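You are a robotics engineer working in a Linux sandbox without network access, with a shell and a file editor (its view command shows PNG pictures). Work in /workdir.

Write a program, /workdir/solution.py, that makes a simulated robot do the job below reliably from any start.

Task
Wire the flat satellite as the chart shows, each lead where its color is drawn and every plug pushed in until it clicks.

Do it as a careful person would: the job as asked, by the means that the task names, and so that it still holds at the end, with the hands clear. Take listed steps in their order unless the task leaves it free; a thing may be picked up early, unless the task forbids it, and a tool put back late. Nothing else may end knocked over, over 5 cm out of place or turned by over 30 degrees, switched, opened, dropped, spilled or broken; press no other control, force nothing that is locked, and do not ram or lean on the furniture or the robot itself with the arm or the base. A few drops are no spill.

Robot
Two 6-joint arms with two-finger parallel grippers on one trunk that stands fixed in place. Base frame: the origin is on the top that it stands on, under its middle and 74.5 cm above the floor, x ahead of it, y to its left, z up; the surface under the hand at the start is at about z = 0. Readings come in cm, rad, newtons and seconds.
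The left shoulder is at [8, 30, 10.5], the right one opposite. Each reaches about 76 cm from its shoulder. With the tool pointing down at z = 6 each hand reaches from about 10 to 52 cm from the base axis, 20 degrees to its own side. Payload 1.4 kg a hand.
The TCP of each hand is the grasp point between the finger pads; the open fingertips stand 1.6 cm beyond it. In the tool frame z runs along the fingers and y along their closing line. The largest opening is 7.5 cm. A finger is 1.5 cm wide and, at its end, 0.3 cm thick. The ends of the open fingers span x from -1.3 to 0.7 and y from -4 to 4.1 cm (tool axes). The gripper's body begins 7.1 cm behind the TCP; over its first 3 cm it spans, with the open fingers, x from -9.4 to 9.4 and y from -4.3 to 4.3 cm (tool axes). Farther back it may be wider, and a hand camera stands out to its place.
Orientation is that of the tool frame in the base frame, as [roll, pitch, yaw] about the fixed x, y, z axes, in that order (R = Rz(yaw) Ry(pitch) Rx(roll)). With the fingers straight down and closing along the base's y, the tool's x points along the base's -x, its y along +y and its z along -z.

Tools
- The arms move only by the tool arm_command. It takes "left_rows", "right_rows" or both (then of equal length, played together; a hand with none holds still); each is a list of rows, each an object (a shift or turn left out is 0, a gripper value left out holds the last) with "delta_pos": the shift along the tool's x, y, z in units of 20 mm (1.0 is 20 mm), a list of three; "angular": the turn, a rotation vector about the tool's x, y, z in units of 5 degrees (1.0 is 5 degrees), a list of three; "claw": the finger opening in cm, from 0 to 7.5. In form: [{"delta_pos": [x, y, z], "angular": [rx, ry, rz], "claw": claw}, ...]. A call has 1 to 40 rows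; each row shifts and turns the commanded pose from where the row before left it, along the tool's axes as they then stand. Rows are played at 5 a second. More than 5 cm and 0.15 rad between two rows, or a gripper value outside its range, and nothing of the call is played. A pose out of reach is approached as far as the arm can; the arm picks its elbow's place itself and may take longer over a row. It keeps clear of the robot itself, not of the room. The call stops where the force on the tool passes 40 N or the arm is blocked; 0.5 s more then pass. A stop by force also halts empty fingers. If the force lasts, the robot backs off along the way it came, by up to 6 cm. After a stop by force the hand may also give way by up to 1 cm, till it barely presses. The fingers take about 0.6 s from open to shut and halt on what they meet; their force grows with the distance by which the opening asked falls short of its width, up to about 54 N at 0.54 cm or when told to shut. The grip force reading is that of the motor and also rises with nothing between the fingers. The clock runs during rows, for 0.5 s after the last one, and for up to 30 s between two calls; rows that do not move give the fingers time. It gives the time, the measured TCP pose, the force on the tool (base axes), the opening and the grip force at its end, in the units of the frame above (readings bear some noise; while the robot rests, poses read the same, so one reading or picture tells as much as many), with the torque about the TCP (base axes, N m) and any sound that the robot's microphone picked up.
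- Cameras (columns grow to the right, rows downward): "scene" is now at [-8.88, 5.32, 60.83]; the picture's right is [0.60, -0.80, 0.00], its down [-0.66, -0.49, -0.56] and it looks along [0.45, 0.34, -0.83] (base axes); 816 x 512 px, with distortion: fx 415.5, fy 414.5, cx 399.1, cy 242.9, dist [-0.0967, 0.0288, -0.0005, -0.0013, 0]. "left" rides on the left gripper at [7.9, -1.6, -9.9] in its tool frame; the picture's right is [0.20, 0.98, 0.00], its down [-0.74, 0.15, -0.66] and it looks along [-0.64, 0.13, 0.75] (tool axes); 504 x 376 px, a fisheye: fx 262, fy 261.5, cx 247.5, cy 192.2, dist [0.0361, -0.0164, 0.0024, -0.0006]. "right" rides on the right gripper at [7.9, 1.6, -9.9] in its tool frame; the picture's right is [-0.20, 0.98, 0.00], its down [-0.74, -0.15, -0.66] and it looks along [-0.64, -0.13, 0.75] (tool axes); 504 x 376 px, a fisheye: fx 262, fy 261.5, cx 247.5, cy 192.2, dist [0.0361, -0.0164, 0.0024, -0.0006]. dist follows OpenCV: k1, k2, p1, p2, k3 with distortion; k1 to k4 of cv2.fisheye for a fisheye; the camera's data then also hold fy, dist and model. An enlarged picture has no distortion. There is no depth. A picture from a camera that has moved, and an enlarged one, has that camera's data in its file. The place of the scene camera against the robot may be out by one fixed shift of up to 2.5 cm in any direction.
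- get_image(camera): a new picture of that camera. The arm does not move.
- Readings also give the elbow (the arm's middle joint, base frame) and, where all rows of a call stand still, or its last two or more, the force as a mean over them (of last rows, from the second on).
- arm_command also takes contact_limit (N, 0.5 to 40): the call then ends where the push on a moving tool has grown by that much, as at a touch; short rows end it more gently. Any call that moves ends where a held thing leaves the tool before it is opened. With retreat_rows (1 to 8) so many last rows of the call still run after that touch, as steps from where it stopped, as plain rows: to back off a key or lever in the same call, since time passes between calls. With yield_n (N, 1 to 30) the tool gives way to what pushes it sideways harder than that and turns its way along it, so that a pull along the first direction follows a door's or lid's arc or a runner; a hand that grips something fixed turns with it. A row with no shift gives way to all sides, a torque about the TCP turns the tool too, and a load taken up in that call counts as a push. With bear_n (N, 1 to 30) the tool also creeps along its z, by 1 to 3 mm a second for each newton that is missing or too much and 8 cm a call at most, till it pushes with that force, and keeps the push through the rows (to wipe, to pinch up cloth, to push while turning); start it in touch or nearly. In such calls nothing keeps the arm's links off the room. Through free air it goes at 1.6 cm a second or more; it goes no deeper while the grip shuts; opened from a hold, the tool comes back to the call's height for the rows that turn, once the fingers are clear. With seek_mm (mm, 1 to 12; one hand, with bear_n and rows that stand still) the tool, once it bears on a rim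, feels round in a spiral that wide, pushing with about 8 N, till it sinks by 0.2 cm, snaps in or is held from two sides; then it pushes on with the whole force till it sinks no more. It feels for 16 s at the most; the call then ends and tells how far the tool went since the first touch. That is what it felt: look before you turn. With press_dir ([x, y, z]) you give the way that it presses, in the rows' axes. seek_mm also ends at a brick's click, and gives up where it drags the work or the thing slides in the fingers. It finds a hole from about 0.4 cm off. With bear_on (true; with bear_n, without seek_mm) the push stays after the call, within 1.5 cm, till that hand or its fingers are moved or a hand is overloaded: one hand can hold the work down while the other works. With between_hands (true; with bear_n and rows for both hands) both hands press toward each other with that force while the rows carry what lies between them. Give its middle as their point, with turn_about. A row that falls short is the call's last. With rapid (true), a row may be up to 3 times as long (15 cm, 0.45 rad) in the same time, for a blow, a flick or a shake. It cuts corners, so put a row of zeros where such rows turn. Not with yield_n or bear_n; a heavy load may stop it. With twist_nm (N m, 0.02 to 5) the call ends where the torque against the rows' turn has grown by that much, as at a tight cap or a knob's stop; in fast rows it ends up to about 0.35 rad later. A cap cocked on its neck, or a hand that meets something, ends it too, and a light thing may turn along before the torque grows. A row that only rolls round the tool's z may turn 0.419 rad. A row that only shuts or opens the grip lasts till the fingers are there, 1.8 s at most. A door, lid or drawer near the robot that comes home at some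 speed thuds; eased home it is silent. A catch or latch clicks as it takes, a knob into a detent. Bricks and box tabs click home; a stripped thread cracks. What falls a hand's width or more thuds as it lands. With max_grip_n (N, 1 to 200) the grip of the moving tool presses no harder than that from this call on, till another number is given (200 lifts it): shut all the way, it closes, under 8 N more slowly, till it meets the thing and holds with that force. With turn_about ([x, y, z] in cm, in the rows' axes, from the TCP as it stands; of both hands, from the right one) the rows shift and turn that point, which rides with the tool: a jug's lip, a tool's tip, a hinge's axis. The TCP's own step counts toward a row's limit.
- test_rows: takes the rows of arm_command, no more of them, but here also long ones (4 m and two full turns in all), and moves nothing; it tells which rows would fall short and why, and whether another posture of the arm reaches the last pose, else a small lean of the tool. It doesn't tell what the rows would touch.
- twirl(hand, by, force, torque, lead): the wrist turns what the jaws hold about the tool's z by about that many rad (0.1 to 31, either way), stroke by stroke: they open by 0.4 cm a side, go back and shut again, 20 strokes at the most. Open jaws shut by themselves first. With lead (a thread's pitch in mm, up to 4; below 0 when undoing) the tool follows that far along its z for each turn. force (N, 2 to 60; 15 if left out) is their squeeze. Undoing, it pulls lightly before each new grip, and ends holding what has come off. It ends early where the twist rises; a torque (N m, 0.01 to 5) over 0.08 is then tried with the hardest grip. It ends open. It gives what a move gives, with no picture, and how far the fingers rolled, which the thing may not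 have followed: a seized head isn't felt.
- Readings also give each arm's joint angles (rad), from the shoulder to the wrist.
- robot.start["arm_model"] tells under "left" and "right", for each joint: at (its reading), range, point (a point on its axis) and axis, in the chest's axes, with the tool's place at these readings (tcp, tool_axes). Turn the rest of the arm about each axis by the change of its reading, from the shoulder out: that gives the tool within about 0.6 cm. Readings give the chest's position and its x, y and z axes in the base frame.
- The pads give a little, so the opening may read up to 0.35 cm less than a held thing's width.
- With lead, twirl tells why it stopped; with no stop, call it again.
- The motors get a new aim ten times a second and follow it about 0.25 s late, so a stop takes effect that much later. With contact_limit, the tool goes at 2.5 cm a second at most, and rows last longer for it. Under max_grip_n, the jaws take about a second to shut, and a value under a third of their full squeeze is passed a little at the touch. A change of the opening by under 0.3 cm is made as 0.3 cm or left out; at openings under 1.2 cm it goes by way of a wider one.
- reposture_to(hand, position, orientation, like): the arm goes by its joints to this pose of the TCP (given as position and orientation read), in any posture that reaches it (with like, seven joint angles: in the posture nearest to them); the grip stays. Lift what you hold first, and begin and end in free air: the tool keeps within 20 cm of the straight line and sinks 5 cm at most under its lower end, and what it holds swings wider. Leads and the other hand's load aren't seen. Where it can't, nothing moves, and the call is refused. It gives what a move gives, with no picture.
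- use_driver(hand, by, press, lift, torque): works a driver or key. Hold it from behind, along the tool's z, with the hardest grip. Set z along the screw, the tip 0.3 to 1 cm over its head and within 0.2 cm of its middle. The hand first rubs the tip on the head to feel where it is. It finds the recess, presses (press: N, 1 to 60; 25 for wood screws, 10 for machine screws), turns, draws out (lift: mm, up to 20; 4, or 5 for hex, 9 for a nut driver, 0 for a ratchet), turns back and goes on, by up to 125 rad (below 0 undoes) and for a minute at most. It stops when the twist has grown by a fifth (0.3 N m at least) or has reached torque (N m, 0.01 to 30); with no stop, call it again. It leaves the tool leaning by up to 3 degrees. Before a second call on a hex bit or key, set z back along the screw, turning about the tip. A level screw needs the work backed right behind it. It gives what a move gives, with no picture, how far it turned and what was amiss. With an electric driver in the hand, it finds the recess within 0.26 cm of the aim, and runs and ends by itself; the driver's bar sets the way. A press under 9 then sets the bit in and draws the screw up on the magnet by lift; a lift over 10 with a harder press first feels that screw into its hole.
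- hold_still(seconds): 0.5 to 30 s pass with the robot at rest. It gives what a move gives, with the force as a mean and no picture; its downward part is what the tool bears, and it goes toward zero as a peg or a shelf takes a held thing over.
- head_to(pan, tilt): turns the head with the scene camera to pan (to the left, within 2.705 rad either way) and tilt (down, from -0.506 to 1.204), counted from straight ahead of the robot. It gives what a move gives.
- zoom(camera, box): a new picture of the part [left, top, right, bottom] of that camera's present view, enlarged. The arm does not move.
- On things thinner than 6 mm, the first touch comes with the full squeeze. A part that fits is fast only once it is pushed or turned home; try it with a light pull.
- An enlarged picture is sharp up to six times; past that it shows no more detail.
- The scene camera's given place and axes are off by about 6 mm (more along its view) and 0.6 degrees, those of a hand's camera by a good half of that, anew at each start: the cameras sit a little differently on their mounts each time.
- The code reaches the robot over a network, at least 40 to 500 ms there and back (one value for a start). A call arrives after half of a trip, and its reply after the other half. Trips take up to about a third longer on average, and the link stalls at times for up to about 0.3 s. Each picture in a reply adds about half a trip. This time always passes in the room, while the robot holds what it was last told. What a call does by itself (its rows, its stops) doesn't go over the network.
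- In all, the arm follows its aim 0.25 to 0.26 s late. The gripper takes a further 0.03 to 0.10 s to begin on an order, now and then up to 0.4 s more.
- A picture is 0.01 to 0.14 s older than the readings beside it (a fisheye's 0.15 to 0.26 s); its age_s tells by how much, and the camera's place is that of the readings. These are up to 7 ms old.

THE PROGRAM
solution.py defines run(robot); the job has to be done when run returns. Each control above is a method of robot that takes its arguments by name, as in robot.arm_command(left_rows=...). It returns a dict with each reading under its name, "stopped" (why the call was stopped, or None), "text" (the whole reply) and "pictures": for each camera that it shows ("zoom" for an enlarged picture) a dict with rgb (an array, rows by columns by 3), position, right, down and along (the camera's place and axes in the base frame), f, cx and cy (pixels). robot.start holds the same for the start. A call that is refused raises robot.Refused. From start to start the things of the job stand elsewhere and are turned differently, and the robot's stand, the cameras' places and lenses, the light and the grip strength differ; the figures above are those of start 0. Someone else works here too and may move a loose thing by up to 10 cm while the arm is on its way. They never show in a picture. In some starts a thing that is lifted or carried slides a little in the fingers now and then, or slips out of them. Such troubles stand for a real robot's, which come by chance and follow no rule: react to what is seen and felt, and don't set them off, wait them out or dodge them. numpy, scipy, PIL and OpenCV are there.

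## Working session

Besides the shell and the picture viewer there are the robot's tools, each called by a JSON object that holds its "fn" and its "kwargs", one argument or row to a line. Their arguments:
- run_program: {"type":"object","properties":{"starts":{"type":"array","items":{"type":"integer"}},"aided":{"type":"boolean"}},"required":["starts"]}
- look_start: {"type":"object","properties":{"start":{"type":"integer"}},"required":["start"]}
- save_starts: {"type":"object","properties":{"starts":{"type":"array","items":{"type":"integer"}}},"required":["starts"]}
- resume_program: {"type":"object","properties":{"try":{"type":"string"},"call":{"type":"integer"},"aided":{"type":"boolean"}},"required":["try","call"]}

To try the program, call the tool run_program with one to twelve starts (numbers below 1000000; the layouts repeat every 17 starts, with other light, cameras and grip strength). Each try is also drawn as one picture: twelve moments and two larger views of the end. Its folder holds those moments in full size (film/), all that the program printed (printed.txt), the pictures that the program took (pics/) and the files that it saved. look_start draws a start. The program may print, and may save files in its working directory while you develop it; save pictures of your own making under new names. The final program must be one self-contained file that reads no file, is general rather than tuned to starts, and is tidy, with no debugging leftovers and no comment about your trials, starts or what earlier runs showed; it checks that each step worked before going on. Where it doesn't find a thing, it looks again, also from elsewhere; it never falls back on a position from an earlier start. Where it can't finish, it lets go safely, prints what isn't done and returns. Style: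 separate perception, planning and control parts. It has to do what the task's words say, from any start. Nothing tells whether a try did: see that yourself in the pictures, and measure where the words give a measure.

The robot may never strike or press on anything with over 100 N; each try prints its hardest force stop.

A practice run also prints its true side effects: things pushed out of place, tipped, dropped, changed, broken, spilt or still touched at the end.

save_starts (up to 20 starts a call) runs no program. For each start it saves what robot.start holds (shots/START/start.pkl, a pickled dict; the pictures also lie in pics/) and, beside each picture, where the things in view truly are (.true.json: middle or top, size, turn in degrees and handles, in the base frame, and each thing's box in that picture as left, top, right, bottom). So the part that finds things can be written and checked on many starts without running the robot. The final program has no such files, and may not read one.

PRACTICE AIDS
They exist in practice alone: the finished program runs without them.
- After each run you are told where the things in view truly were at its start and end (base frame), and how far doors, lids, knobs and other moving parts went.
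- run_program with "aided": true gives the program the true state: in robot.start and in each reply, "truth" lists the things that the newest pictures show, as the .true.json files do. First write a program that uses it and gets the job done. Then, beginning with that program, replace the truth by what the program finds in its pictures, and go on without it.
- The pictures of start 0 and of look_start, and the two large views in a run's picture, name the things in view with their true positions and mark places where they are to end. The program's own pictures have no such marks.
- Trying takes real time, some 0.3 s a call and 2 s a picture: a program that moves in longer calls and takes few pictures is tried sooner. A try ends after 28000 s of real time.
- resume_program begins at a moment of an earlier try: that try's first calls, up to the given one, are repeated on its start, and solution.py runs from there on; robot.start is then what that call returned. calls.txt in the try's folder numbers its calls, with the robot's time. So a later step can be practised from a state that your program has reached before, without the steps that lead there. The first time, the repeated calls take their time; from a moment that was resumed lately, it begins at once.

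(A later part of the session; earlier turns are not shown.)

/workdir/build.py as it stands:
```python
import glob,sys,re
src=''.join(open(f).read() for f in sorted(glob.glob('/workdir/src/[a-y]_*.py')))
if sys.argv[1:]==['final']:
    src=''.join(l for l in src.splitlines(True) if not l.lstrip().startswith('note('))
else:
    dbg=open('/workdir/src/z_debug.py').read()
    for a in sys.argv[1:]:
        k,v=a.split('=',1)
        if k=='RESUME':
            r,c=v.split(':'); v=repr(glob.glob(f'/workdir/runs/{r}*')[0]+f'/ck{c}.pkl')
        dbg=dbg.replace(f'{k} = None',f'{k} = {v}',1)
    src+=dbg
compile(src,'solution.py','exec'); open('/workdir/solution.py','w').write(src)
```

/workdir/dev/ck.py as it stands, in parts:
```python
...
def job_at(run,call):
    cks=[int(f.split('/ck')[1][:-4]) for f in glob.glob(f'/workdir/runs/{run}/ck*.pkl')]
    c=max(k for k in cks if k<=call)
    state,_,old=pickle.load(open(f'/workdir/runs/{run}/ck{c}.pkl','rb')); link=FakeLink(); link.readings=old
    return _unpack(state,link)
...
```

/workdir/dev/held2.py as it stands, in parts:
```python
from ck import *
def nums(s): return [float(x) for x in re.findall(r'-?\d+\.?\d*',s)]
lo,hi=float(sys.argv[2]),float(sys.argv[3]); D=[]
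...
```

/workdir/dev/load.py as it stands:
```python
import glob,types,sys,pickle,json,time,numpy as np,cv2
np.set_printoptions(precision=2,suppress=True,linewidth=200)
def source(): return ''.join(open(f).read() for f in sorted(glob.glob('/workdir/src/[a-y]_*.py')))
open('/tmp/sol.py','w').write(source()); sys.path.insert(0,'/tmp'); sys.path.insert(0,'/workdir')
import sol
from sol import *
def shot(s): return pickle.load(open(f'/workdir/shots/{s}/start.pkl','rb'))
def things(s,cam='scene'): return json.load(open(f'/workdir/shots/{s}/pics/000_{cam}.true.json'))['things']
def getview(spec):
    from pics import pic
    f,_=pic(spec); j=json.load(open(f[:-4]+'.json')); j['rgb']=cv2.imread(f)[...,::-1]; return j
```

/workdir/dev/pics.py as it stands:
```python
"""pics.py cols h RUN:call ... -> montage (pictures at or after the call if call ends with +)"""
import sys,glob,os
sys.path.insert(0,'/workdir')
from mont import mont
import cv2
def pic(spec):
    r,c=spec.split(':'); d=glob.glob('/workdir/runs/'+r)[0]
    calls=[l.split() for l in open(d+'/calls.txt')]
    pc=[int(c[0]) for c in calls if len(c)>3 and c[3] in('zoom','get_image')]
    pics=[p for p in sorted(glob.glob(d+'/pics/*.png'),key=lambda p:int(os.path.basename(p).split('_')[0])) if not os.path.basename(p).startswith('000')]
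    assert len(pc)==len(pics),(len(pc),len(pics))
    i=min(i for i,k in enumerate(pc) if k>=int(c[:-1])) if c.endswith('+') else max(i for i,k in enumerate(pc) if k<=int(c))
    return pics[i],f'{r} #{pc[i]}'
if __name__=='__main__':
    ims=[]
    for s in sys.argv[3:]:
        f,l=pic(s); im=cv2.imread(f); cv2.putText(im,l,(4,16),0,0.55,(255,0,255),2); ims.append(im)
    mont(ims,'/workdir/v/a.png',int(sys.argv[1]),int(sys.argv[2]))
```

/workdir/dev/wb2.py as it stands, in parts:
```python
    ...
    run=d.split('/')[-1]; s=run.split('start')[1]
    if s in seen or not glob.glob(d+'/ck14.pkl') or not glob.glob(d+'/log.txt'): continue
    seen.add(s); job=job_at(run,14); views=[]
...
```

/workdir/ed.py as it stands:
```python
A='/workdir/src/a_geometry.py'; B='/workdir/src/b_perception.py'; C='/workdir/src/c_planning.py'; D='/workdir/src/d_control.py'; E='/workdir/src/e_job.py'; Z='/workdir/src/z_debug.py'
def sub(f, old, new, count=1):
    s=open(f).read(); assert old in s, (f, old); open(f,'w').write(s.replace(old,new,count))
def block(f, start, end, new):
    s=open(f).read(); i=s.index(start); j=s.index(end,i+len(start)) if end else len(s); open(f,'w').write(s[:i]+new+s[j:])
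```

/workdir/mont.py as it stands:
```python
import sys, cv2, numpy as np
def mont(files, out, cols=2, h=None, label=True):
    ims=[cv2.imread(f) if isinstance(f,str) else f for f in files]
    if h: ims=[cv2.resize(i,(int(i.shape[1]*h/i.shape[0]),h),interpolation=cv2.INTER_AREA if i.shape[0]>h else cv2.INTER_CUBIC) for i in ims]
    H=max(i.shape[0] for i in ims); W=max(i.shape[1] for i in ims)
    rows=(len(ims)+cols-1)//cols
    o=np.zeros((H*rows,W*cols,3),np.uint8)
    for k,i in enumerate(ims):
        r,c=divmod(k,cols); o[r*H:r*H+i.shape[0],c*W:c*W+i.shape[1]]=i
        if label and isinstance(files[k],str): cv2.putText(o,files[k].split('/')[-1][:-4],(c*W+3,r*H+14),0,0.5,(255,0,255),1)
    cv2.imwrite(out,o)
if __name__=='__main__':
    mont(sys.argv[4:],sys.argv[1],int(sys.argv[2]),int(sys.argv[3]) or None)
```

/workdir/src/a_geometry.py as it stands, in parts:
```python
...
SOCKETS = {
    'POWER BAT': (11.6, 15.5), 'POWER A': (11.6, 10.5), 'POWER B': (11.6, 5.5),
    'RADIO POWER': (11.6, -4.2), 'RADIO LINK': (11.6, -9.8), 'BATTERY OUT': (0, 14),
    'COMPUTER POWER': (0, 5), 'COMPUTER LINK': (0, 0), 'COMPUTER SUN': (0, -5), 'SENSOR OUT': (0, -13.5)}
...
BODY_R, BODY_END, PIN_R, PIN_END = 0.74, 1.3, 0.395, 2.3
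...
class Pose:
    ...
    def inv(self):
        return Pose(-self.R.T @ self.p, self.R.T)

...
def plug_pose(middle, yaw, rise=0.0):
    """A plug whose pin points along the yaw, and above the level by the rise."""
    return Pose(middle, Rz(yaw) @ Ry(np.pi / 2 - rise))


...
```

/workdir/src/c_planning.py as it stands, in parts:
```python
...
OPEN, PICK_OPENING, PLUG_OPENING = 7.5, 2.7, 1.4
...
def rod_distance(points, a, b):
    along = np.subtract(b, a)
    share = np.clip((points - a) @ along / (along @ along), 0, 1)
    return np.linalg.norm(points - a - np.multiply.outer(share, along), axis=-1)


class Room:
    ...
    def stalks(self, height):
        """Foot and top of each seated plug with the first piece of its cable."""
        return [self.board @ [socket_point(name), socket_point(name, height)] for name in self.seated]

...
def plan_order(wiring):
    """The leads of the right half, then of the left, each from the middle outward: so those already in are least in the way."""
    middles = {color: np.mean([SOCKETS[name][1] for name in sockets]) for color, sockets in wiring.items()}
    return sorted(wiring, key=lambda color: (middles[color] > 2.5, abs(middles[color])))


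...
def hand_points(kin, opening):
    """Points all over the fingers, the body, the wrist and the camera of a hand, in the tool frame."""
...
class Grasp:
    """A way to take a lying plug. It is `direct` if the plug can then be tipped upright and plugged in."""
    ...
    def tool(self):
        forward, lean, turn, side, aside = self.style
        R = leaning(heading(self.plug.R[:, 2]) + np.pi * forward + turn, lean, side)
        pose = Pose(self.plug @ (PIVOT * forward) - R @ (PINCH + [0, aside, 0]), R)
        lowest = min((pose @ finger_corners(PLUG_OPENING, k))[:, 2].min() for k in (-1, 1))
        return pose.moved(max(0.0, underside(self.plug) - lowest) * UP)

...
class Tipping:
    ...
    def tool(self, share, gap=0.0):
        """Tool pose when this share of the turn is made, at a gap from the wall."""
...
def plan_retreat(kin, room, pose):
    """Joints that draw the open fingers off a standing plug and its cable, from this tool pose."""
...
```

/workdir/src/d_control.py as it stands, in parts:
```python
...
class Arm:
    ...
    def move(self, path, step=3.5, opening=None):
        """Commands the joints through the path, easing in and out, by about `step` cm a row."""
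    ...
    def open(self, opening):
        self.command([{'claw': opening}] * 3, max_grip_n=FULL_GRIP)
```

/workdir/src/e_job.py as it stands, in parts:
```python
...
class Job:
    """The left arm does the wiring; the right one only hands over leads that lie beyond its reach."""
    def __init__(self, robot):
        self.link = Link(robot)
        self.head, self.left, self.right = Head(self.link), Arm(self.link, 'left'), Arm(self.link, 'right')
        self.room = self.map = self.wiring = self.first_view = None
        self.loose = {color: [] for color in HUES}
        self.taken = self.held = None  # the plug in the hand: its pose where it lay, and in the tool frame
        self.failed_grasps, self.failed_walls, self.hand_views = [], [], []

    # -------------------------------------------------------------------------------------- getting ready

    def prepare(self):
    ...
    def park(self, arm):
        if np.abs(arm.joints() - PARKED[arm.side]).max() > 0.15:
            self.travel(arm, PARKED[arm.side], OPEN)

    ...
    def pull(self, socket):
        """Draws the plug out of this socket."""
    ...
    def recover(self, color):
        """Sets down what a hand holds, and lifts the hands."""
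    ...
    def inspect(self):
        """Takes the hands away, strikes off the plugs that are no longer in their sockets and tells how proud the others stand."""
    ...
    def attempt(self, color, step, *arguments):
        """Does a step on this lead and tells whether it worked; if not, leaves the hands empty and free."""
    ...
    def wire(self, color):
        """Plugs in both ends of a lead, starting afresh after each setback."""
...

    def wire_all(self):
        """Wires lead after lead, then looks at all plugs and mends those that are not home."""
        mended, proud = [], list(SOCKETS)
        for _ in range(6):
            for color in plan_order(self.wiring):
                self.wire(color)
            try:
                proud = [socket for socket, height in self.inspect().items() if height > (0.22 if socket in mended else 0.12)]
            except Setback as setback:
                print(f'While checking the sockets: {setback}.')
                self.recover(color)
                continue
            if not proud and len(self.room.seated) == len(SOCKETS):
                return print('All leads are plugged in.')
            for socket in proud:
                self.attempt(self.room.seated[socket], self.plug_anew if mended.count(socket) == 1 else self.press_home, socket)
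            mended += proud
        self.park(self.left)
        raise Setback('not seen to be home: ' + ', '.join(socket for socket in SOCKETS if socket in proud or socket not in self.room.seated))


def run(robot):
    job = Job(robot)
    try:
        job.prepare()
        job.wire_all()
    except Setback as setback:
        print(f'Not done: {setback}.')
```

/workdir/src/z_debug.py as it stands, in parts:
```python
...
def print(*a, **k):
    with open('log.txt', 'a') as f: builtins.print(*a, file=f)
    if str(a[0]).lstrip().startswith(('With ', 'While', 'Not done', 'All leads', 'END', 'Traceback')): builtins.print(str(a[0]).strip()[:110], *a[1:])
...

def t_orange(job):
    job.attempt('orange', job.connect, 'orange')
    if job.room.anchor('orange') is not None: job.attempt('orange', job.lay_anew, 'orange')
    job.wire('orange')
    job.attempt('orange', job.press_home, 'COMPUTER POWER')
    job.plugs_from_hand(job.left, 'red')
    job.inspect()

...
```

```bash
cd /workdir && f() { grep -v -E " sight | offsets | aim | tip err| push " runs/031_start$1/log.txt | sed -n "/$2/,/$3/p" | cut -c1-165; }; f 218 "========= orange" "clicked into" | head -50; grep -h " offsets " runs/031_start218/log.txt | sed -n '3p;30p;$p'; grep -H inspect runs/031*/log.txt | sed -e 's/runs\///; s/\/log.txt//; s/np.float64//g; s/POWER/P/g; s/COMPUTER/C/g; s/RADIO/R/g; s/[()]//g' | tr -d "'"
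```

```text
663s #337 ========= orange ['POWER A', 'COMPUTER POWER'] real 1332
668s #339 hand sees orange [11.54 40.21  0.81] yaw 157 s0.57 TRUE [12.0, 39.8, 0.8] yaw -203 tilt 90; [13.16 44.02  0.83] yaw 157 s0.50 TRUE [13.6, 43.7, 0.8] yaw -2
668s #339 grasp left (True, -0.1, 0, 0, 0) [11.54 40.21  0.81]
   #340 ["left hand out of reach, approached as far as the arm can: row 15 (row 15: the arm would meet the robot's body; short by 1.4 cm and 0.0 rad)"]
With the orange lead: the left arm fell short.
675s #341 ========= orange ['POWER A', 'COMPUTER POWER'] real 1344
679s #343 hand sees orange [13.1  44.08  0.66] yaw 158 s0.53 TRUE [13.6, 43.7, 0.8] yaw -203 tilt 90; [11.47 40.17  0.92] yaw 158 s0.51 TRUE [12.0, 39.8, 0.8] yaw -2
679s #343 grasp left (True, -0.1, 0, 0, 0) [13.1  44.08  0.66]
685s #345 hand sees orange [13.13 44.06  0.53] yaw 157 s0.59 TRUE [13.6, 43.7, 0.8] yaw -203 tilt 90; [11.47 40.13  0.55] yaw 157 s0.59 TRUE [12.0, 39.8, 0.8] yaw -2
688s #347 refine [13.15 44.1   0.58] d [0.02 0.04 0.06] yaw 157 rise 2 [1.   0.14 0.99]  TRUE [13.6, 43.7, 0.8] yaw -203 tilt 90
691s #349 down err [0.09 0.04 0.31] held [ 0.88 -0.08  1.27] th 86 F [1.9, -3.8, 11.8]
697s #352 draw out [11.47 40.13  0.55] [16.2  43.2   0.74] 171.88733853924697
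709s #355 wall (-3.5, 18.2, 1.5707963267948966, 0.62)
712s #357 held [1.15 0.07 1.06] th 91.1 [0.85 0.53 1.  ] w 1.35 at [19.57 40.54  6.74] tilt 63 TRUE [19.9, 40.2, 6.8] yaw -92 tilt 60
730s #368 held [0.25 0.02 1.89] th 24.9 [0.99 0.5  1.  ] w 1.35 at [19.6  39.78  7.77] tilt 7 TRUE [20.0, 39.3, 7.9] yaw -79 tilt 7
730s #368 yaw COMPUTER POWER 10.0
736s #371 held [0.46 0.01 1.6 ] th 23.2 [1.   0.49 1.  ] w 1.35 at [23.05 24.47  8.15] tilt 1 TRUE [23.3, 24.3, 8.1] yaw -158 tilt 0
740s #374 held [0.41 0.05 1.73] th 24.4 [1.   0.52 1.  ] w 1.35 at [23.31 24.46  6.65] tilt 2 TRUE [23.5, 24.2, 6.7] yaw -159 tilt 2
The orange plug clicked into COMPUTER POWER.
765s #386 ========= orange ['POWER A'] real 1533
769s #388 hand sees orange [22.12 48.71  0.56] yaw 36 s0.42 TRUE [22.6, 48.3, 0.8] yaw 37 tilt 90; [25.87 26.58  1.1 ] yaw 84 s0.13 TRUE [23.4, 24.5, 4.9] yaw -158 t
769s #388 grasp left (True, -0.6, -0.33, 0.18, 0) [22.12 48.71  0.56]
777s #390 hand sees orange [22.14 48.7   0.83] yaw 38 s0.56 TRUE [22.6, 48.3, 0.8] yaw 37 tilt 90; 
780s #392 refine [22.29 48.61  0.74] d [ 0.15 -0.09 -0.1 ] yaw 38 rise 4 [0.98 0.23 0.78]  TRUE [22.6, 48.3, 0.8] yaw 37 tilt 90
783s #394 down err [-0.11  0.39  0.27] held [ 0.33 -0.07  1.68] th 62 F [-9.5, -2.1, 10.6]
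789s #397 wall (0.5, 18.2, 1.8207963267948966, 0.62)
794s #399 held [ 1.17 -0.08  2.05] th 74.7 [0.93 0.57 1.  ] w 1.35 at [23.66 40.1   6.88] tilt 58 TRUE [24.0, 39.8, 7.1] yaw -56 tilt 53
With the orange lead: the plug does not turn upright in this grip.
797s #400 lay [19.83 45.1   3.15] 152.7846674610289
810s #405 ========= orange ['POWER A'] real 1619
814s #407 hand sees orange [19.76 41.55  0.84] yaw -91 s0.55 TRUE [20.3, 41.3, 0.8] yaw -91 tilt 90; [20.47 28.69  4.27] yaw 72 s0.15 TRUE [23.4, 24.5, 4.9] yaw -158
814s #407 grasp left (True, -0.1, 0, 0, 0) [19.76 41.55  0.84]
818s #409 hand sees orange [19.88 41.39  0.78] yaw -90 s0.54 TRUE [20.3, 41.3, 0.8] yaw -91 tilt 90; 
821s #411 refine [19.84 41.34  0.8 ] d [-0.04 -0.05  0.02] yaw -90 rise 5 [1.  0.6 1. ]  TRUE [20.3, 41.3, 0.8] yaw -91 tilt 90
825s #413 down err [-0.03  0.06  0.11] held [ 0.89 -0.03  1.  ] th 89 F [-1.1, -0.4, 8.3]
829s #415 wall (-3.5, 18.2, 1.3207963267948966, 0.62)
832s #417 held [ 0.7  -0.01  1.19] th 86.1 [0.97 0.57 0.8 ] w 1.35 at [20.58 41.05  6.78] tilt 55 TRUE [20.9, 40.7, 6.9] yaw -103 tilt 52
847s #426 held [-0.28  0.02  2.34] th 34.2 [0.94 0.57 0.8 ] w 1.35 at [20.16 39.97  7.48] tilt 17 TRUE [20.5, 39.4, 7.7] yaw -95 tilt 17
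847s #426 yaw POWER A -25.0
853s #429 held [-0.09  0.04  2.13] th 34.1 [1.  0.5 0.8] w 1.35 at [34.56 30.28  8.18] tilt 0 TRUE [34.7, 30.1, 8.3] yaw -193 tilt 0
857s #432 held [-0.07  0.05  2.1 ] th 34.4 [1.  0.4 1. ] w 1.35 at [34.82 29.98  6.68] tilt 0 TRUE [35.0, 29.8, 6.9] yaw -195 tilt 0
The orange plug clicked into POWER A.
26s #16 offsets [-0.23 -0.43  0.36  0.47  0.43 -1.11] [23.23 19.74  3.6 ]
1038s #523 offsets [-0.14 -0.25  0.32  0.52  0.16 -1.52] [23.21 19.7   3.6 ]
031_start212:933s #499 inspect {P B: -0.0, R P: 0.16, R LINK: -0.01, C LINK: -0.13, SENSOR OUT: -0.01, C SUN: -0.05, C P: -0.01, P A: -0.03, P BAT: -0.02, BATTERY OUT: -0.06}
031_start212:969s #516 inspect {P B: -0.0, R P: -0.1, R LINK: -0.01, C LINK: -0.13, SENSOR OUT: -0.01, C SUN: -0.05, C P: -0.01, P A: -0.03, P BAT: -0.01, BATTERY OUT: -0.05}
031_start213:921s #510 inspect {P B: -0.05, R P: -0.03, R LINK: -0.05, C LINK: 0.01, SENSOR OUT: -0.05, C SUN: -0.14, C P: -0.01, P A: -0.04, P BAT: -0.07, BATTERY OUT: -0.23}
031_start214:1270s #610 inspect {P B: 0.01, R P: -0.03, R LINK: -0.01, C LINK: -0.05, SENSOR OUT: -0.0, C SUN: -0.05, C P: 0.05, P A: 0.06, P BAT: 0.02, BATTERY OUT: 0.01}
031_start215:874s #490 inspect {P B: 0.0, R P: 0.0, R LINK: 0.03, C LINK: 0.09, SENSOR OUT: -0.03, C SUN: 0.0, C P: 0.01, P A: 0.03, P BAT: -0.0, BATTERY OUT: -0.09}
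031_start216:955s #530 inspect {P B: -0.01, R P: -0.03, R LINK: 0.02, C LINK: 0.02, SENSOR OUT: 0.0, C SUN: -0.08, C P: 0.13, P A: 0.02, P BAT: -0.03, BATTERY OUT: -0.04}
031_start216:988s #548 inspect {P B: -0.01, R P: -0.03, R LINK: -0.01, C LINK: 0.02, SENSOR OUT: 0.0, C SUN: -0.09, C P: 0.04, P A: 0.01, P BAT: -0.02, BATTERY OUT: -0.04}
031_start217:818s #445 inspect {P B: 0.04, R P: 0.06, R LINK: 0.02, C LINK: 0.03, SENSOR OUT: 0.0, C SUN: -0.01, C P: 0.06, P A: 0.05, P BAT: 0.05, BATTERY OUT: 0.01}
031_start218:1087s #550 inspect {P B: -0.05, R P: -0.03, R LINK: 0.01, C LINK: -0.04, SENSOR OUT: -0.04, C SUN: -0.04, C P: 0.01, P A: 0.04, P BAT: -0.04, BATTERY OUT: -0.1}
031_start219:1097s #582 inspect {P B: -0.01, R P: 0.05, R LINK: -0.05, C LINK: -0.01, SENSOR OUT: 0.01, C SUN: -0.0, C P: 0.05, P A: 0.06, P BAT: 0.01, BATTERY OUT: -0.01}
031_start220:898s #457 inspect {P B: -0.03, R P: 0.09, R LINK: -0.02, C LINK: -0.1, SENSOR OUT: -0.01, C SUN: 0.04, C P: 0.04, P A: -0.03, P BAT: 0.02, BATTERY OUT: -0.04}
031_start221:984s #523 inspect {P B: 0.01, R P: -0.0, R LINK: 0.04, C LINK: 0.0, SENSOR OUT: -0.05, C SUN: 0.06, C P: 0.06, P A: 0.05, P BAT: 0.03, BATTERY OUT: -0.02}
031_start222:1125s #654 inspect {P B: -0.01, R P: -0.0, R LINK: 0.29, C LINK: 0.04, SENSOR OUT: -0.03, C SUN: -0.09, C P: 0.06, P A: 0.07, P BAT: 0.05, BATTERY OUT: 0.02}
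031_start222:1160s #671 inspect {P B: -0.02, R P: -0.01, R LINK: 0.08, C LINK: 0.03, SENSOR OUT: -0.03, C SUN: -0.06, C P: 0.07, P A: 0.06, P BAT: 0.04, BATTERY OUT: 0.01}
031_start223:912s #504 inspect {P B: 0.0, R P: -0.04, R LINK: -0.02, C LINK: -0.01, SENSOR OUT: -0.0, C SUN: -0.04, C P: 0.01, P A: 0.01, P BAT: 0.03, BATTERY OUT: 0.0}
```

```bash
cd /workdir && cat > /tmp/p.py <<'E'
from ed import *
sub(E, '''        self.failed_grasps, self.failed_walls, self.hand_views = [], [], []
''', '''        self.failed_grasps, self.failed_walls, self.hand_views = [], [], []
        self.undone = list(SOCKETS)  # the sockets in which no plug has been seen to be home
''')
block(E, '    def wire_all(self):', None, '''    def wire_all(self):
        """Wires lead after lead, then looks at all plugs and mends those that are not home."""
        mended = []
        for _ in range(6):
            for color in plan_order(self.wiring):
                self.wire(color)
            try:
                proud = [socket for socket, height in self.inspect().items() if height > (0.22 if socket in mended else 0.12)]
            except Setback as setback:
                print(f'While checking the sockets: {setback}.')
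                self.recover(color)
                continue
            self.undone = [socket for socket in SOCKETS if socket in proud or socket not in self.room.seated]
            if not self.undone:
                break
            for socket in proud:
                self.attempt(self.room.seated[socket], self.plug_anew if mended.count(socket) == 1 else self.press_home, socket)
            mended += proud
        self.park(self.left)


def run(robot):
    job = Job(robot)
    try:
        job.prepare()
        job.wire_all()
    except Setback as setback:
        print(f'Giving up: {setback}.')
    print(f'Not done: no plug was seen to be home in {", ".join(job.undone)}.' if job.undone else 'All leads are plugged in.')
''')
block(Z, 'def t_orange(job):', None, '''def t_mend(job):
    global plan_order
    job.wire('orange')
    for socket in ('POWER A', 'COMPUTER POWER'):
        print('END replug', socket, job.attempt('orange', job.plug_anew, socket))
    job.wire('orange')
    job.pull('POWER A'); job.left.open(PICK_OPENING); job.left.move(plan_retreat(job.left.kin, job.room, job.left.tool()))
    job.room.seated['POWER A'] = 'orange'; job.link.popped = True
    job.wire('red'); print('END', job.room.seated)
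    job.wire('orange'); print('END', job.inspect())
''')
E
PYTHONPATH=. python3 /tmp/p.py && python3 build.py "SCRIPT='t_mend'"
```

```text
(no output)
```

{"fn": "run_program", "kwargs": {
  "starts": [212,213,215,208],
  "aided": true
}}

```text
start 212: the program ran to its end; ended at 861 s after 455 calls; force stops 0; side effects: none; picture: runs/032_start212/film.png
truly, at the start (base frame, cm): red lead middle [37.7, 44.2, 0.3]; red plug middle [28.3, 47.9, 0.8], turned -99.0 degrees; red plug middle [27.6, 43.7, 0.8], turned -99.0 degrees; orange lead middle [49.1, 52.0, 0.3]; orange plug middle [41.8, 59.0, 0.8], turned -121.0 degrees; orange plug middle [39.6, 55.4, 0.8], turned -121.0 degrees; yellow lead middle [31.3, 58.6, 0.3]; yellow plug middle [21.7, 61.8, 0.8], turned -96.0 degrees; yellow plug middle [21.2, 57.6, 0.8], turned -96.0 degrees; blue lead middle [49.8, -13.7, 0.3]; blue plug middle [39.8, -12.6, 0.8], turned -84.0 degrees; blue plug middle [40.2, -16.8, 0.8], turned -84.0 degrees; green lead middle [27.4, -2.9, 0.3]; green plug middle [17.6, 0.0, 0.8], turned -94.0 degrees; green plug middle [17.3, -4.2, 0.8], turned -94.0 degrees; heater collar middle [35.5, 103.0, 1.4], turned -90.0 degrees
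truly, at the end (base frame, cm): red lead middle [42.3, 37.1, 4.8]; red plug middle [33.4, 33.5, 4.9], turned -158.0 degrees; red plug middle [45.0, 35.0, 4.9], turned -96.0 degrees; orange lead middle [42.4, 24.8, 6.9]; orange plug middle [45.1, 30.0, 4.9], turned 148.0 degrees; orange plug middle [33.4, 24.5, 4.9], turned -83.0 degrees; yellow lead middle [31.3, 58.6, 0.3]; yellow plug middle [21.7, 61.8, 0.8], turned -96.0 degrees; yellow plug middle [21.2, 57.6, 0.8], turned -96.0 degrees; blue lead middle [49.8, -13.7, 0.3]; blue plug middle [39.8, -12.6, 0.8], turned -84.0 degrees; blue plug middle [40.2, -16.8, 0.8], turned -84.0 degrees; green lead middle [27.4, -2.9, 0.3]; green plug middle [17.6, 0.0, 0.8], turned -94.0 degrees; green plug middle [17.3, -4.2, 0.8], turned -94.0 degrees
END replug POWER A True
END replug COMPUTER POWER True
END {'COMPUTER POWER': 'orange', 'POWER BAT': 'red', 'BATTERY OUT': 'red'}
With the orange lead: the plug does not turn upright in this grip.
With the orange lead: the plug does not turn upright in this grip.
END {'COMPUTER POWER': np.float64(-0.0022324921036200873), 'POWER BAT': np.float64(0.03962198663941097), 'BATTERY OUT': np.float64(-0.02680309452633356), 'POWER A': np.float64(0.09051525048851894)}
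END seated 4 real 1621

start 213: the program ran to its end; ended at 746 s after 407 calls; force stops 0; side effects: none; picture: runs/032_start213/film.png
truly, at the start (base frame, cm): red lead middle [32.6, 49.6, 0.5]; red plug middle [22.5, 48.8, 0.8], turned -74.0 degrees; red plug middle [23.7, 44.7, 0.7], turned -73.0 degrees; orange lead middle [23.8, 50.0, 0.3]; orange plug middle [13.7, 51.3, 0.8], turned -85.0 degrees; orange plug middle [14.1, 47.1, 0.8], turned -85.0 degrees; yellow lead middle [23.3, 59.6, 0.3]; yellow plug middle [13.2, 59.7, 0.8], turned -79.0 degrees; yellow plug middle [14.1, 55.6, 0.8], turned -79.0 degrees; blue lead middle [31.6, -23.0, 0.3]; blue plug middle [23.1, -17.5, 0.8], turned -111.0 degrees; blue plug middle [21.6, -21.4, 0.8], turned -111.0 degrees; green lead middle [19.4, -0.6, 0.3]; green plug middle [9.1, -0.1, 0.8], turned -55.0 degrees; green plug middle [11.5, -3.5, 0.8], turned -55.0 degrees; wiring chart middle [50.5, 20.2, 13.3], turned -90.0 degrees
truly, at the end (base frame, cm): red lead middle [28.5, 36.5, 8.7]; red plug middle [35.0, 35.0, 4.9], turned -73.0 degrees; red plug middle [23.4, 33.4, 4.9], turned 3.0 degrees; orange lead middle [31.5, 31.5, 9.7]; orange plug middle [23.4, 24.6, 4.9], turned -90.0 degrees; orange plug middle [35.0, 30.0, 4.9], turned -77.0 degrees; yellow lead middle [23.3, 59.6, 0.3]; yellow plug middle [13.2, 59.7, 0.8], turned -79.0 degrees; yellow plug middle [14.1, 55.6, 0.8], turned -78.0 degrees; blue lead middle [31.6, -23.0, 0.3]; blue plug middle [23.1, -17.5, 0.8], turned -111.0 degrees; blue plug middle [21.6, -21.4, 0.8], turned -111.0 degrees; green lead middle [19.4, -0.6, 0.3]; green plug middle [9.1, -0.1, 0.8], turned -55.0 degrees; green plug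 middle [11.5, -3.5, 0.8], turned -55.0 degrees
END replug POWER A True
END replug COMPUTER POWER True
END {'COMPUTER POWER': 'orange', 'POWER BAT': 'red', 'BATTERY OUT': 'red'}
With the orange lead: no orange plug was found where it can be taken.
With the orange lead: the orange plug is not where it was seen.
END {'POWER BAT': np.float64(-0.036117121899010396), 'BATTERY OUT': np.float64(-0.06328180501574598), 'POWER A': np.float64(-0.019985594872086843), 'COMPUTER POWER': np.float64(-0.02530670934221657)}
END seated 4 real 1381

start 215: the program ran to its end; ended at 770 s after 426 calls; force stops 0; side effects: none; picture: runs/032_start215/film.png
truly, at the start (base frame, cm): red lead middle [25.5, 38.9, 0.7]; red plug middle [17.5, 40.2, 0.8], turned -116.0 degrees; red plug middle [15.6, 36.4, 0.8], turned -116.0 degrees; orange lead middle [44.9, 52.1, 0.3]; orange plug middle [37.1, 58.6, 0.8], turned -118.0 degrees; orange plug middle [35.2, 54.9, 0.8], turned -118.0 degrees; yellow lead middle [33.7, 61.7, 0.3]; yellow plug middle [24.9, 64.5, 0.8], turned -112.0 degrees; yellow plug middle [23.4, 60.6, 0.8], turned -112.0 degrees; blue lead middle [19.9, -16.4, 0.3]; blue plug middle [12.0, -10.1, 0.8], turned -117.0 degrees; blue plug middle [10.1, -13.8, 0.8], turned -117.0 degrees; green lead middle [28.5, -3.0, 0.3]; green plug middle [18.3, -4.6, 0.8], turned -63.0 degrees; green plug middle [20.2, -8.4, 0.8], turned -63.0 degrees; heater collar middle [30.5, 103.0, 1.4], turned -90.0 degrees
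truly, at the end (base frame, cm): red lead middle [35.9, 37.2, 4.7]; red plug middle [28.4, 33.5, 4.9], turned -170.0 degrees; red plug middle [39.9, 34.9, 5.0], turned -100.0 degrees; orange lead middle [36.0, 31.5, 7.2]; orange plug middle [28.4, 24.5, 4.9], turned -170.0 degrees; orange plug middle [40.0, 30.0, 4.9], turned -69.0 degrees; yellow lead middle [33.7, 61.7, 0.3]; blue lead middle [19.9, -16.4, 0.3]; blue plug middle [12.0, -10.1, 0.8], turned -117.0 degrees; blue plug middle [10.1, -13.8, 0.8], turned -117.0 degrees; green lead middle [28.5, -3.0, 0.3]; green plug middle [18.3, -4.6, 0.8], turned -63.0 degrees; green plug middle [20.2, -8.4, 0.8], turned -63.0 degrees
With the orange lead: the left arm stopped in row 4 (left hand): the held thing left the tool; the commanded p
With the orange lead: the plug does not turn upright in this grip.
END replug POWER A True
END replug COMPUTER POWER True
END {'COMPUTER POWER': 'orange', 'POWER BAT': 'red', 'BATTERY OUT': 'red'}
With the orange lead: the fingers missed the plug.
With the orange lead: the orange plug is not where it was seen.
END {'POWER BAT': np.float64(-0.0686833173715129), 'BATTERY OUT': np.float64(-0.01542339345445698), 'POWER A': np.float64(0.04964524437207385), 'COMPUTER POWER': np.float64(0.0011807519233151265)}
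END seated 4 real 1451

start 208: the program ran to its end; ended at 585 s after 365 calls; force stops 0; side effects: none; picture: runs/032_start208/film.png
truly, at the start (base frame, cm): red lead middle [31.8, 51.3, 0.3]; red plug middle [21.9, 49.1, 0.8], turned -64.0 degrees; red plug middle [23.9, 44.7, 0.8], turned -62.0 degrees; orange lead middle [21.4, 48.0, 0.3]; orange plug middle [11.3, 47.2, 0.8], turned -73.0 degrees; orange plug middle [12.5, 43.1, 0.8], turned -73.0 degrees; yellow lead middle [17.3, 65.6, 0.3]; yellow plug middle [7.6, 68.6, 0.8], turned -95.0 degrees; yellow plug middle [7.2, 64.5, 0.8], turned -95.0 degrees; blue lead middle [13.9, -9.7, 0.3]; blue plug middle [3.8, -9.7, 0.8], turned -78.0 degrees; blue plug middle [4.7, -13.8, 0.8], turned -78.0 degrees; green lead middle [24.9, -7.5, 0.4]; green plug middle [15.2, -4.5, 0.8], turned -95.0 degrees; green plug middle [14.8, -8.7, 0.8], turned -95.0 degrees; wiring chart middle [46.3, 23.6, 13.3], turned -85.0 degrees
truly, at the end (base frame, cm): red lead middle [26.5, 36.5, 5.8]; red plug middle [18.4, 33.5, 4.9], turned 110.0 degrees; red plug middle [30.0, 35.0, 4.9], turned -80.0 degrees; orange lead middle [22.5, 32.9, 6.9]; orange plug middle [18.4, 24.5, 4.9], turned -62.0 degrees; orange plug middle [30.0, 30.0, 4.9], turned 56.0 degrees; yellow lead middle [17.3, 65.6, 0.3]; yellow plug middle [7.6, 68.6, 0.8], turned -95.0 degrees; yellow plug middle [7.2, 64.5, 0.8], turned -95.0 degrees; blue lead middle [13.9, -9.7, 0.3]; blue plug middle [3.8, -9.7, 0.8], turned -78.0 degrees; blue plug middle [4.7, -13.8, 0.8], turned -78.0 degrees; green lead middle [24.9, -7.5, 0.4]; green plug middle [15.2, -4.5, 0.8], turned -95.0 degrees; green plug middle [14.8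, -8.7, 0.8], turned -95.0 degrees
With the orange lead: the plug does not turn upright in this grip.
END replug POWER A True
END replug COMPUTER POWER True
END {'COMPUTER POWER': 'orange', 'POWER BAT': 'red', 'BATTERY OUT': 'red'}
END {'COMPUTER POWER': np.float64(0.022667421236943985), 'POWER BAT': np.float64(0.03661823238351136), 'BATTERY OUT': np.float64(0.01300507111056981), 'POWER A': np.float64(0.10498390300079974)}
END seated 4 real 1209
```

```bash
cd /workdir && python3 - <<'E'
import re,glob,numpy as np
# RAISED events at true sockets (not on the tipping walls), with the lines before
for f in sorted(glob.glob('runs/02[5-9]*/log.txt')+glob.glob('runs/03[12]*/log.txt')):
    L=open(f).read().split('\n')
    for i,l in enumerate(L):
        if 'RAISED' in l:
            x,y,z=map(float,re.findall(r'-?\d+\.\d',l))
            if min(abs(y-s) for s in (33.5,24.5,19.5,14.5,6,35,30,25,15.3,9.7))>0.5: continue
            prev=[p for p in L[:i] if not re.search(' sight | offsets ',p)]
            if any(k in prev[-1] for k in (' push ',' pull ','press home')) or any(k in L[i+1] for k in (' push ',' pull ')): continue
            print(f[5:-8],l.strip()); 
            for p in prev[-3:]+L[i+1:i+2]: print('      ',p[:150])
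E
```

```text
025_start16 RAISED #481 red plug [40.0, 35.0, 5.1]
       1002s #479  push [-0.17  0.01 -0.89] F [0.2, 1.0, 16.4] 16.0 
       1004s #480  push [-0.26  0.01 -1.16] F [-0.5, 0.4, 18.8] 20.0 snap
       The red plug clicked into POWER BAT.
       1011s #483 ========= red ['BATTERY OUT'] real 2916
026_start117 RAISED #517 orange plug [44.8, 30.3, 5.1]
          heard pop
       1030s #515 pull [2.45 0.4  5.06] [5.2, -0.1, 0.2] pop
       1032s #516 draw out [45.24 35.41  4.77] [29.14 45.85  0.74] 171.88733853924697
          heard pop, pop
031_start219 RAISED #534 red plug [44.8, 34.8, 5.0]
       994s #527 refine [47.36 42.71  0.75] d [-0.1   0.37  0.02] yaw 107 rise -13 [1.   0.33 1.  ]  TRUE [47.1, 42.5, 1.0] yaw -253 tilt 76
       1001s #531 down err [-0.09 -0.25  0.62] held [ 1.17 -0.37  1.37] th 90 F [-0.8, 2.8, 18.8]
       With the red lead: the fingers missed the plug.
       1009s #535 ========= red ['BATTERY OUT'] real 2099
031_start222 RAISED #193 blue plug [45.0, 9.6, 5.2]
       332s #190 refine [39.04 -0.9   0.86] d [-0.19 -0.3   0.26] yaw -158 rise 5 [1.   0.22 0.68]  TRUE [37.4, -0.2, 0.8] yaw -156 tilt 89
       336s #192 down err [0.91 0.91 2.79] held [1.64 0.55 3.99] th 87 F [-0.6, 8.5, 25.8]
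       With the blue lead: the fingers did not get down to the plug.
       338s #193 ========= blue ['COMPUTER LINK'] real 706
031_start222 RAISED #201 blue plug [45.1, 9.4, 5.1]
       341s #195 grasp left (True, 0, 0, -0.35, 0.35) [39.27 -0.63  0.64]
       346s #197 hand sees blue [39.51 -0.73  0.5 ] yaw -156 s0.56 TRUE [37.4, -0.2, 0.8] yaw -155 tilt 88; 
       348s #199 refine [39.37 -0.85  0.54] d [-0.14 -0.12  0.04] yaw -156 rise -1 [1.   0.28 0.5 ]  TRUE [37.4, -0.2, 0.8] yaw -155 tilt 88
       353s #202 down err [0.25 0.05 1.13] held [1.14 0.89 1.99] th 91 F [-4.8, 4.2, 15.5]
031_start222 RAISED #203 blue plug [45.1, 9.5, 5.2]
       348s #199 refine [39.37 -0.85  0.54] d [-0.14 -0.12  0.04] yaw -156 rise -1 [1.   0.28 0.5 ]  TRUE [37.4, -0.2, 0.8] yaw -155 tilt 88
          RAISED #201 blue plug [45.1, 9.4, 5.1]
       353s #202 down err [0.25 0.05 1.13] held [1.14 0.89 1.99] th 91 F [-4.8, 4.2, 15.5]
       358s #205 wall (2.4, -15.3, 0.0, 0.62)
032_start215 RAISED #364 red plug [39.9, 34.9, 5.0]
       654s #360 pull [0.12 0.04 1.  ] [-3.3, 1.1, -4.7] pop
       655s #361 pull [ 3.68 -0.92  4.61] [0.5, -1.0, -1.9] pop
       658s #362 draw out [28.23 24.03  4.84] [28.81 45.02  0.74] 171.88733853924697
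       669s #365 yaw POWER A 5.0
```

```bash
cd /workdir && cat dev/ck.py | head -20; grep -v -E " sight | offsets " runs/031_start222/log.txt | sed -n '/#184 /,/#205 /p' | cut -c1-150 | head -12; python3 dev/pics.py 4 330 031_start222:188 031_start222:190 031_start219:525 031_start219:527
```

```text
from load import *
import re
class FakeLink:
    readings={}
def _unpack(o, link):
    if isinstance(o, tuple) and o and isinstance(o[0], str) and o[0] == '@link': return link
    if isinstance(o, tuple) and o and isinstance(o[0], str) and o[0] == '@obj':
        x = object.__new__(getattr(sol,o[1])); x.__dict__.update(_unpack(o[2], link)); return x
    if isinstance(o, dict): return {k: _unpack(v, link) for k, v in o.items()}
    if isinstance(o, (list, tuple)): return type(o)(_unpack(v, link) for v in o)
    return o
def job_at(run,call):
    cks=[int(f.split('/ck')[1][:-4]) for f in glob.glob(f'/workdir/runs/{run}/ck*.pkl')]
    c=max(k for k in cks if k<=call)
    state,_,old=pickle.load(open(f'/workdir/runs/{run}/ck{c}.pkl','rb')); link=FakeLink(); link.readings=old
    return _unpack(state,link)
def hand_view(job,run,call):
    arm=job.left; v=View(getview(f'{run}:{call}')); read=v.pose@arm.camera.pose.inv()
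    tool=arm.kin.pose(arm.kin.joints(read)+arm.kin.offsets)
    return v.within(read@Pose(arm.mount)),tool
321s #184 ========= blue ['COMPUTER LINK'] real 667
325s #186 hand sees blue [39.16 -0.63  0.68] yaw -158 s0.47 TRUE [37.3, -0.1, 0.8] yaw -158 tilt 89; 
325s #186 grasp left (True, -0.2, 0, -0.18, 0.35) [39.16 -0.63  0.68]
329s #188 hand sees blue [39.23 -0.6   0.6 ] yaw -159 s0.53 TRUE [37.3, -0.1, 0.8] yaw -158 tilt 89; 
332s #190 refine [39.04 -0.9   0.86] d [-0.19 -0.3   0.26] yaw -158 rise 5 [1.   0.22 0.68]  TRUE [37.4, -0.2, 0.8] yaw -156 tilt 89
336s #192 down err [0.91 0.91 2.79] held [1.64 0.55 3.99] th 87 F [-0.6, 8.5, 25.8]
With the blue lead: the fingers did not get down to the plug.
   RAISED #193 blue plug [45.0, 9.6, 5.2]
338s #193 ========= blue ['COMPUTER LINK'] real 706
341s #195 hand sees blue [39.27 -0.63  0.64] yaw -156 s0.53 TRUE [37.4, -0.2, 0.8] yaw -155 tilt 88; 
341s #195 grasp left (True, 0, 0, -0.35, 0.35) [39.27 -0.63  0.64]
346s #197 hand sees blue [39.51 -0.73  0.5 ] yaw -156 s0.56 TRUE [37.4, -0.2, 0.8] yaw -155 tilt 88; 
```

View /workdir/v/a.png

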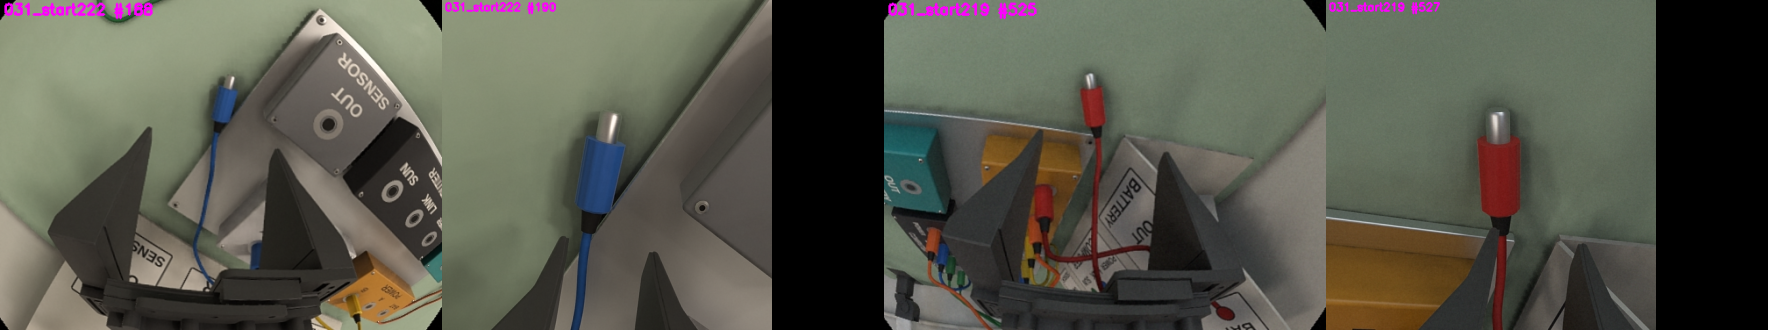

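```bash
cd /workdir && python3 build.py && cat > dev/u4.py <<'E'
from ck import *
import re
def gaps(job,g):
    kin=job.left.kin; pts=g.tool()@hand_points(kin,PICK_OPENING); loc=hand_points(kin,PICK_OPENING)
    out=[]
    for (foot,top),n in zip(job.room.stalks(3.0),job.room.seated):
        d=rod_distance(pts,foot,top)-BODY_R; inv=g.tool().inv()@top
        out.append((round(d.min(),2),n,loc[d.argmin()].round(1),inv.round(1)))
    return min(out,key=lambda o:o[0])
for run,call,p,yaw,rise,style in (('031_start222',186,[39.04,-0.9,0.86],-158,5,(True,-0.2,0,-0.18,0.35)),('031_start222',195,[39.37,-0.85,0.54],-156,0,(True,0,0,-0.35,0.35)),('031_start219',521,[47.36,42.71,0.75],107,-13,(True,0.15,-0.33,0.18,0))):
    job=job_at(run,call); print(gaps(job,Grasp(plug_pose(p,np.radians(yaw),np.radians(rise)),*style)))
print()
for f in sorted(glob.glob('/workdir/runs/03[1]*/log.txt')):
    run=f.split('/')[-2]; L=open(f).read().split('\n')
    for i,l in enumerate(L):
        if ' grasp left' in l: style=eval(l[l.index('('):l.index(')')+1]); call=int(re.search(r'#(\d+)',l)[1])
        if ' refine ' in l and 'down err' in ''.join(L[i+1:i+3]):
            n=[float(x) for x in re.findall(r'-?\d+\.?\d*',l.split('refine')[1])]
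            job=job_at(run,call)
            if not job.room.seated: continue
            g=gaps(job,Grasp(plug_pose(n[:3],np.radians(n[6]),np.radians(n[7])),*style))
            if g[0]<2.5: print(run,call,style,g,[x for x in L[i+1:i+3] if 'down' in x][0].split('err')[1][:20])
E
cd dev && python3 u4.py
```

```text
(np.float64(0.51), 'RADIO LINK', array([-9.4,  4.3, -7.1]), array([-8.9,  5.4, -7.8]))
(np.float64(0.04), 'RADIO LINK', array([-9.4,  4.3, -7.1]), array([-10.1,   4.2,  -6.8]))
(np.float64(-0.55), 'POWER BAT', array([-7.5, -1.4, -4. ]), array([-7.3, -1.4, -4.1]))

031_start213 256 (True, -0.1, 0, 0, 0) (np.float64(0.95), 'SENSOR OUT', array([-7.1,  3.4, -5.3]), array([-7.7,  4.9, -5.2]))  [ 0.01  0.06 -0.3 ]
031_start213 469 (True, -0.1, 0, 0, 0) (np.float64(1.6), 'POWER BAT', array([-7.4, -4.3, -7.1]), array([-7.8, -6. , -5.6]))  [ 0.18 -0.02 -0.03]
031_start214 167 (True, -0.1, 0, 0, 0) (np.float64(1.49), 'RADIO LINK', array([-9.4,  4.3, -7.1]), array([-10.1,   6. ,  -5.8]))  [0.21 0.07 0.15] he
031_start214 264 (True, 0.15, 0.17, 0, 0) (np.float64(0.74), 'SENSOR OUT', array([-7.5,  3. , -4. ]), array([-8.9,  2.9, -3.4]))  [ 0.24 -0.41  0.17]
031_start214 484 (True, 0.15, 0, -0.35, -0.35) (np.float64(0.96), 'POWER BAT', array([-5. , -2.6, -2.5]), array([-5.3, -4.5, -2.9]))  [0.26 0.26 0.49] he
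031_start214 504 (True, -0.1, 0, 0, 0) (np.float64(0.52), 'POWER BAT', array([-7.4, -4.3, -7.1]), array([-7.2, -5.1, -6.1]))  [ 0.18 -0.07  0.39]
031_start214 517 (True, 0.15, 0, 0, 0) (np.float64(0.94), 'POWER BAT', array([-9.7, -3.4, -5.3]), array([-10.1,  -3.7,  -3.7]))  [-0.   -0.01  0.34]
031_start215 423 (True, 0.15, 0.17, 0, -0.35) (np.float64(0.49), 'POWER BAT', array([-4.8, -3. , -4. ]), array([-5.2, -4.1, -4.5]))  [0.22 0.12 0.64] he
031_start217 402 (True, -0.1, 0, 0, 0) (np.float64(1.9), 'POWER BAT', array([-5.4, -4.3, -7.1]), array([-5.8, -6.6, -5.8]))  [ 0.16 -0.02  0.35]
031_start218 221 (True, -0.1, 0, 0, 0) (np.float64(2.25), 'RADIO LINK', array([-9.4,  4.3, -7.1]), array([-11.5,   6.1,  -5.9]))  [0.12 0.01 0.1 ] he
031_start218 494 (True, -0.5, -0.33, 0, 0) (np.float64(2.42), 'POWER BAT', array([ 0.6, -4.3, -7.1]), array([-0.2, -6.9, -5.5]))  [0.2  0.15 0.24] he
031_start219 172 (True, -0.1, 0, -0.35, 0.35) (np.float64(1.16), 'RADIO LINK', array([-5.4,  4.3, -7.1]), array([-4.5,  6. , -7.3]))  [-0.01  0.24  0.49]
031_start219 521 (True, 0.15, -0.33, 0.18, 0) (np.float64(-0.55), 'POWER BAT', array([-7.5, -1.4, -4. ]), array([-7.3, -1.4, -4.1]))  [-0.09 -0.25  0.62]
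031_start219 537 (True, 0.15, 0, 0, 0) (np.float64(0.08), 'POWER BAT', array([-7.5, -1.4, -4. ]), array([-8.3, -1.6, -3.9]))  [ 0.29 -0.19  0.23]
031_start220 416 (True, -0.1, 0, 0, 0) (np.float64(1.66), 'POWER BAT', array([-5.4, -4.3, -7.1]), array([-6. , -5.9, -5.4]))  [0.22 0.12 0.22] he
031_start221 263 (True, 0, 0, 0, 0) (np.float64(0.35), 'SENSOR OUT', array([-5.8,  3.4, -5.3]), array([-5.9,  4.4, -5. ]))  [ 0.17 -0.75  0.31]
031_start221 479 (True, -0.1, 0, 0, 0) (np.float64(0.96), 'POWER BAT', array([-7.4, -4.3, -7.1]), array([-7.5, -5.2, -5.7]))  [ 0.16 -0.1   0.03]
031_start222 186 (True, -0.2, 0, -0.18, 0.35) (np.float64(0.51), 'RADIO LINK', array([-9.4,  4.3, -7.1]), array([-8.9,  5.4, -7.8]))  [0.91 0.91 2.79] he
031_start222 195 (True, 0, 0, -0.35, 0.35) (np.float64(0.03), 'RADIO LINK', array([-9.4,  4.3, -7.1]), array([-10.1,   4.2,  -6.8]))  [0.25 0.05 1.13] he
031_start222 610 (True, -0.2, -0.17, 0.35, 0) (np.float64(-0.32), 'POWER BAT', array([-4.8, -1.4, -4. ]), array([-3.9, -0.4, -6.3]))  [-0.08  0.27  0.53]
031_start223 284 (True, -0.1, 0, 0, 0) (np.float64(1.44), 'SENSOR OUT', array([-9.4,  4.3, -7.1]), array([-10. ,   6.1,  -6. ]))  [ 0.17 -0.02  0.27]
031_start223 463 (True, -0.1, 0.17, 0, 0) (np.float64(1.78), 'POWER BAT', array([-3.4, -4.3, -7.1]), array([-3.3, -6.3, -5.5]))  [0.1  0.02 0.33] he
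```

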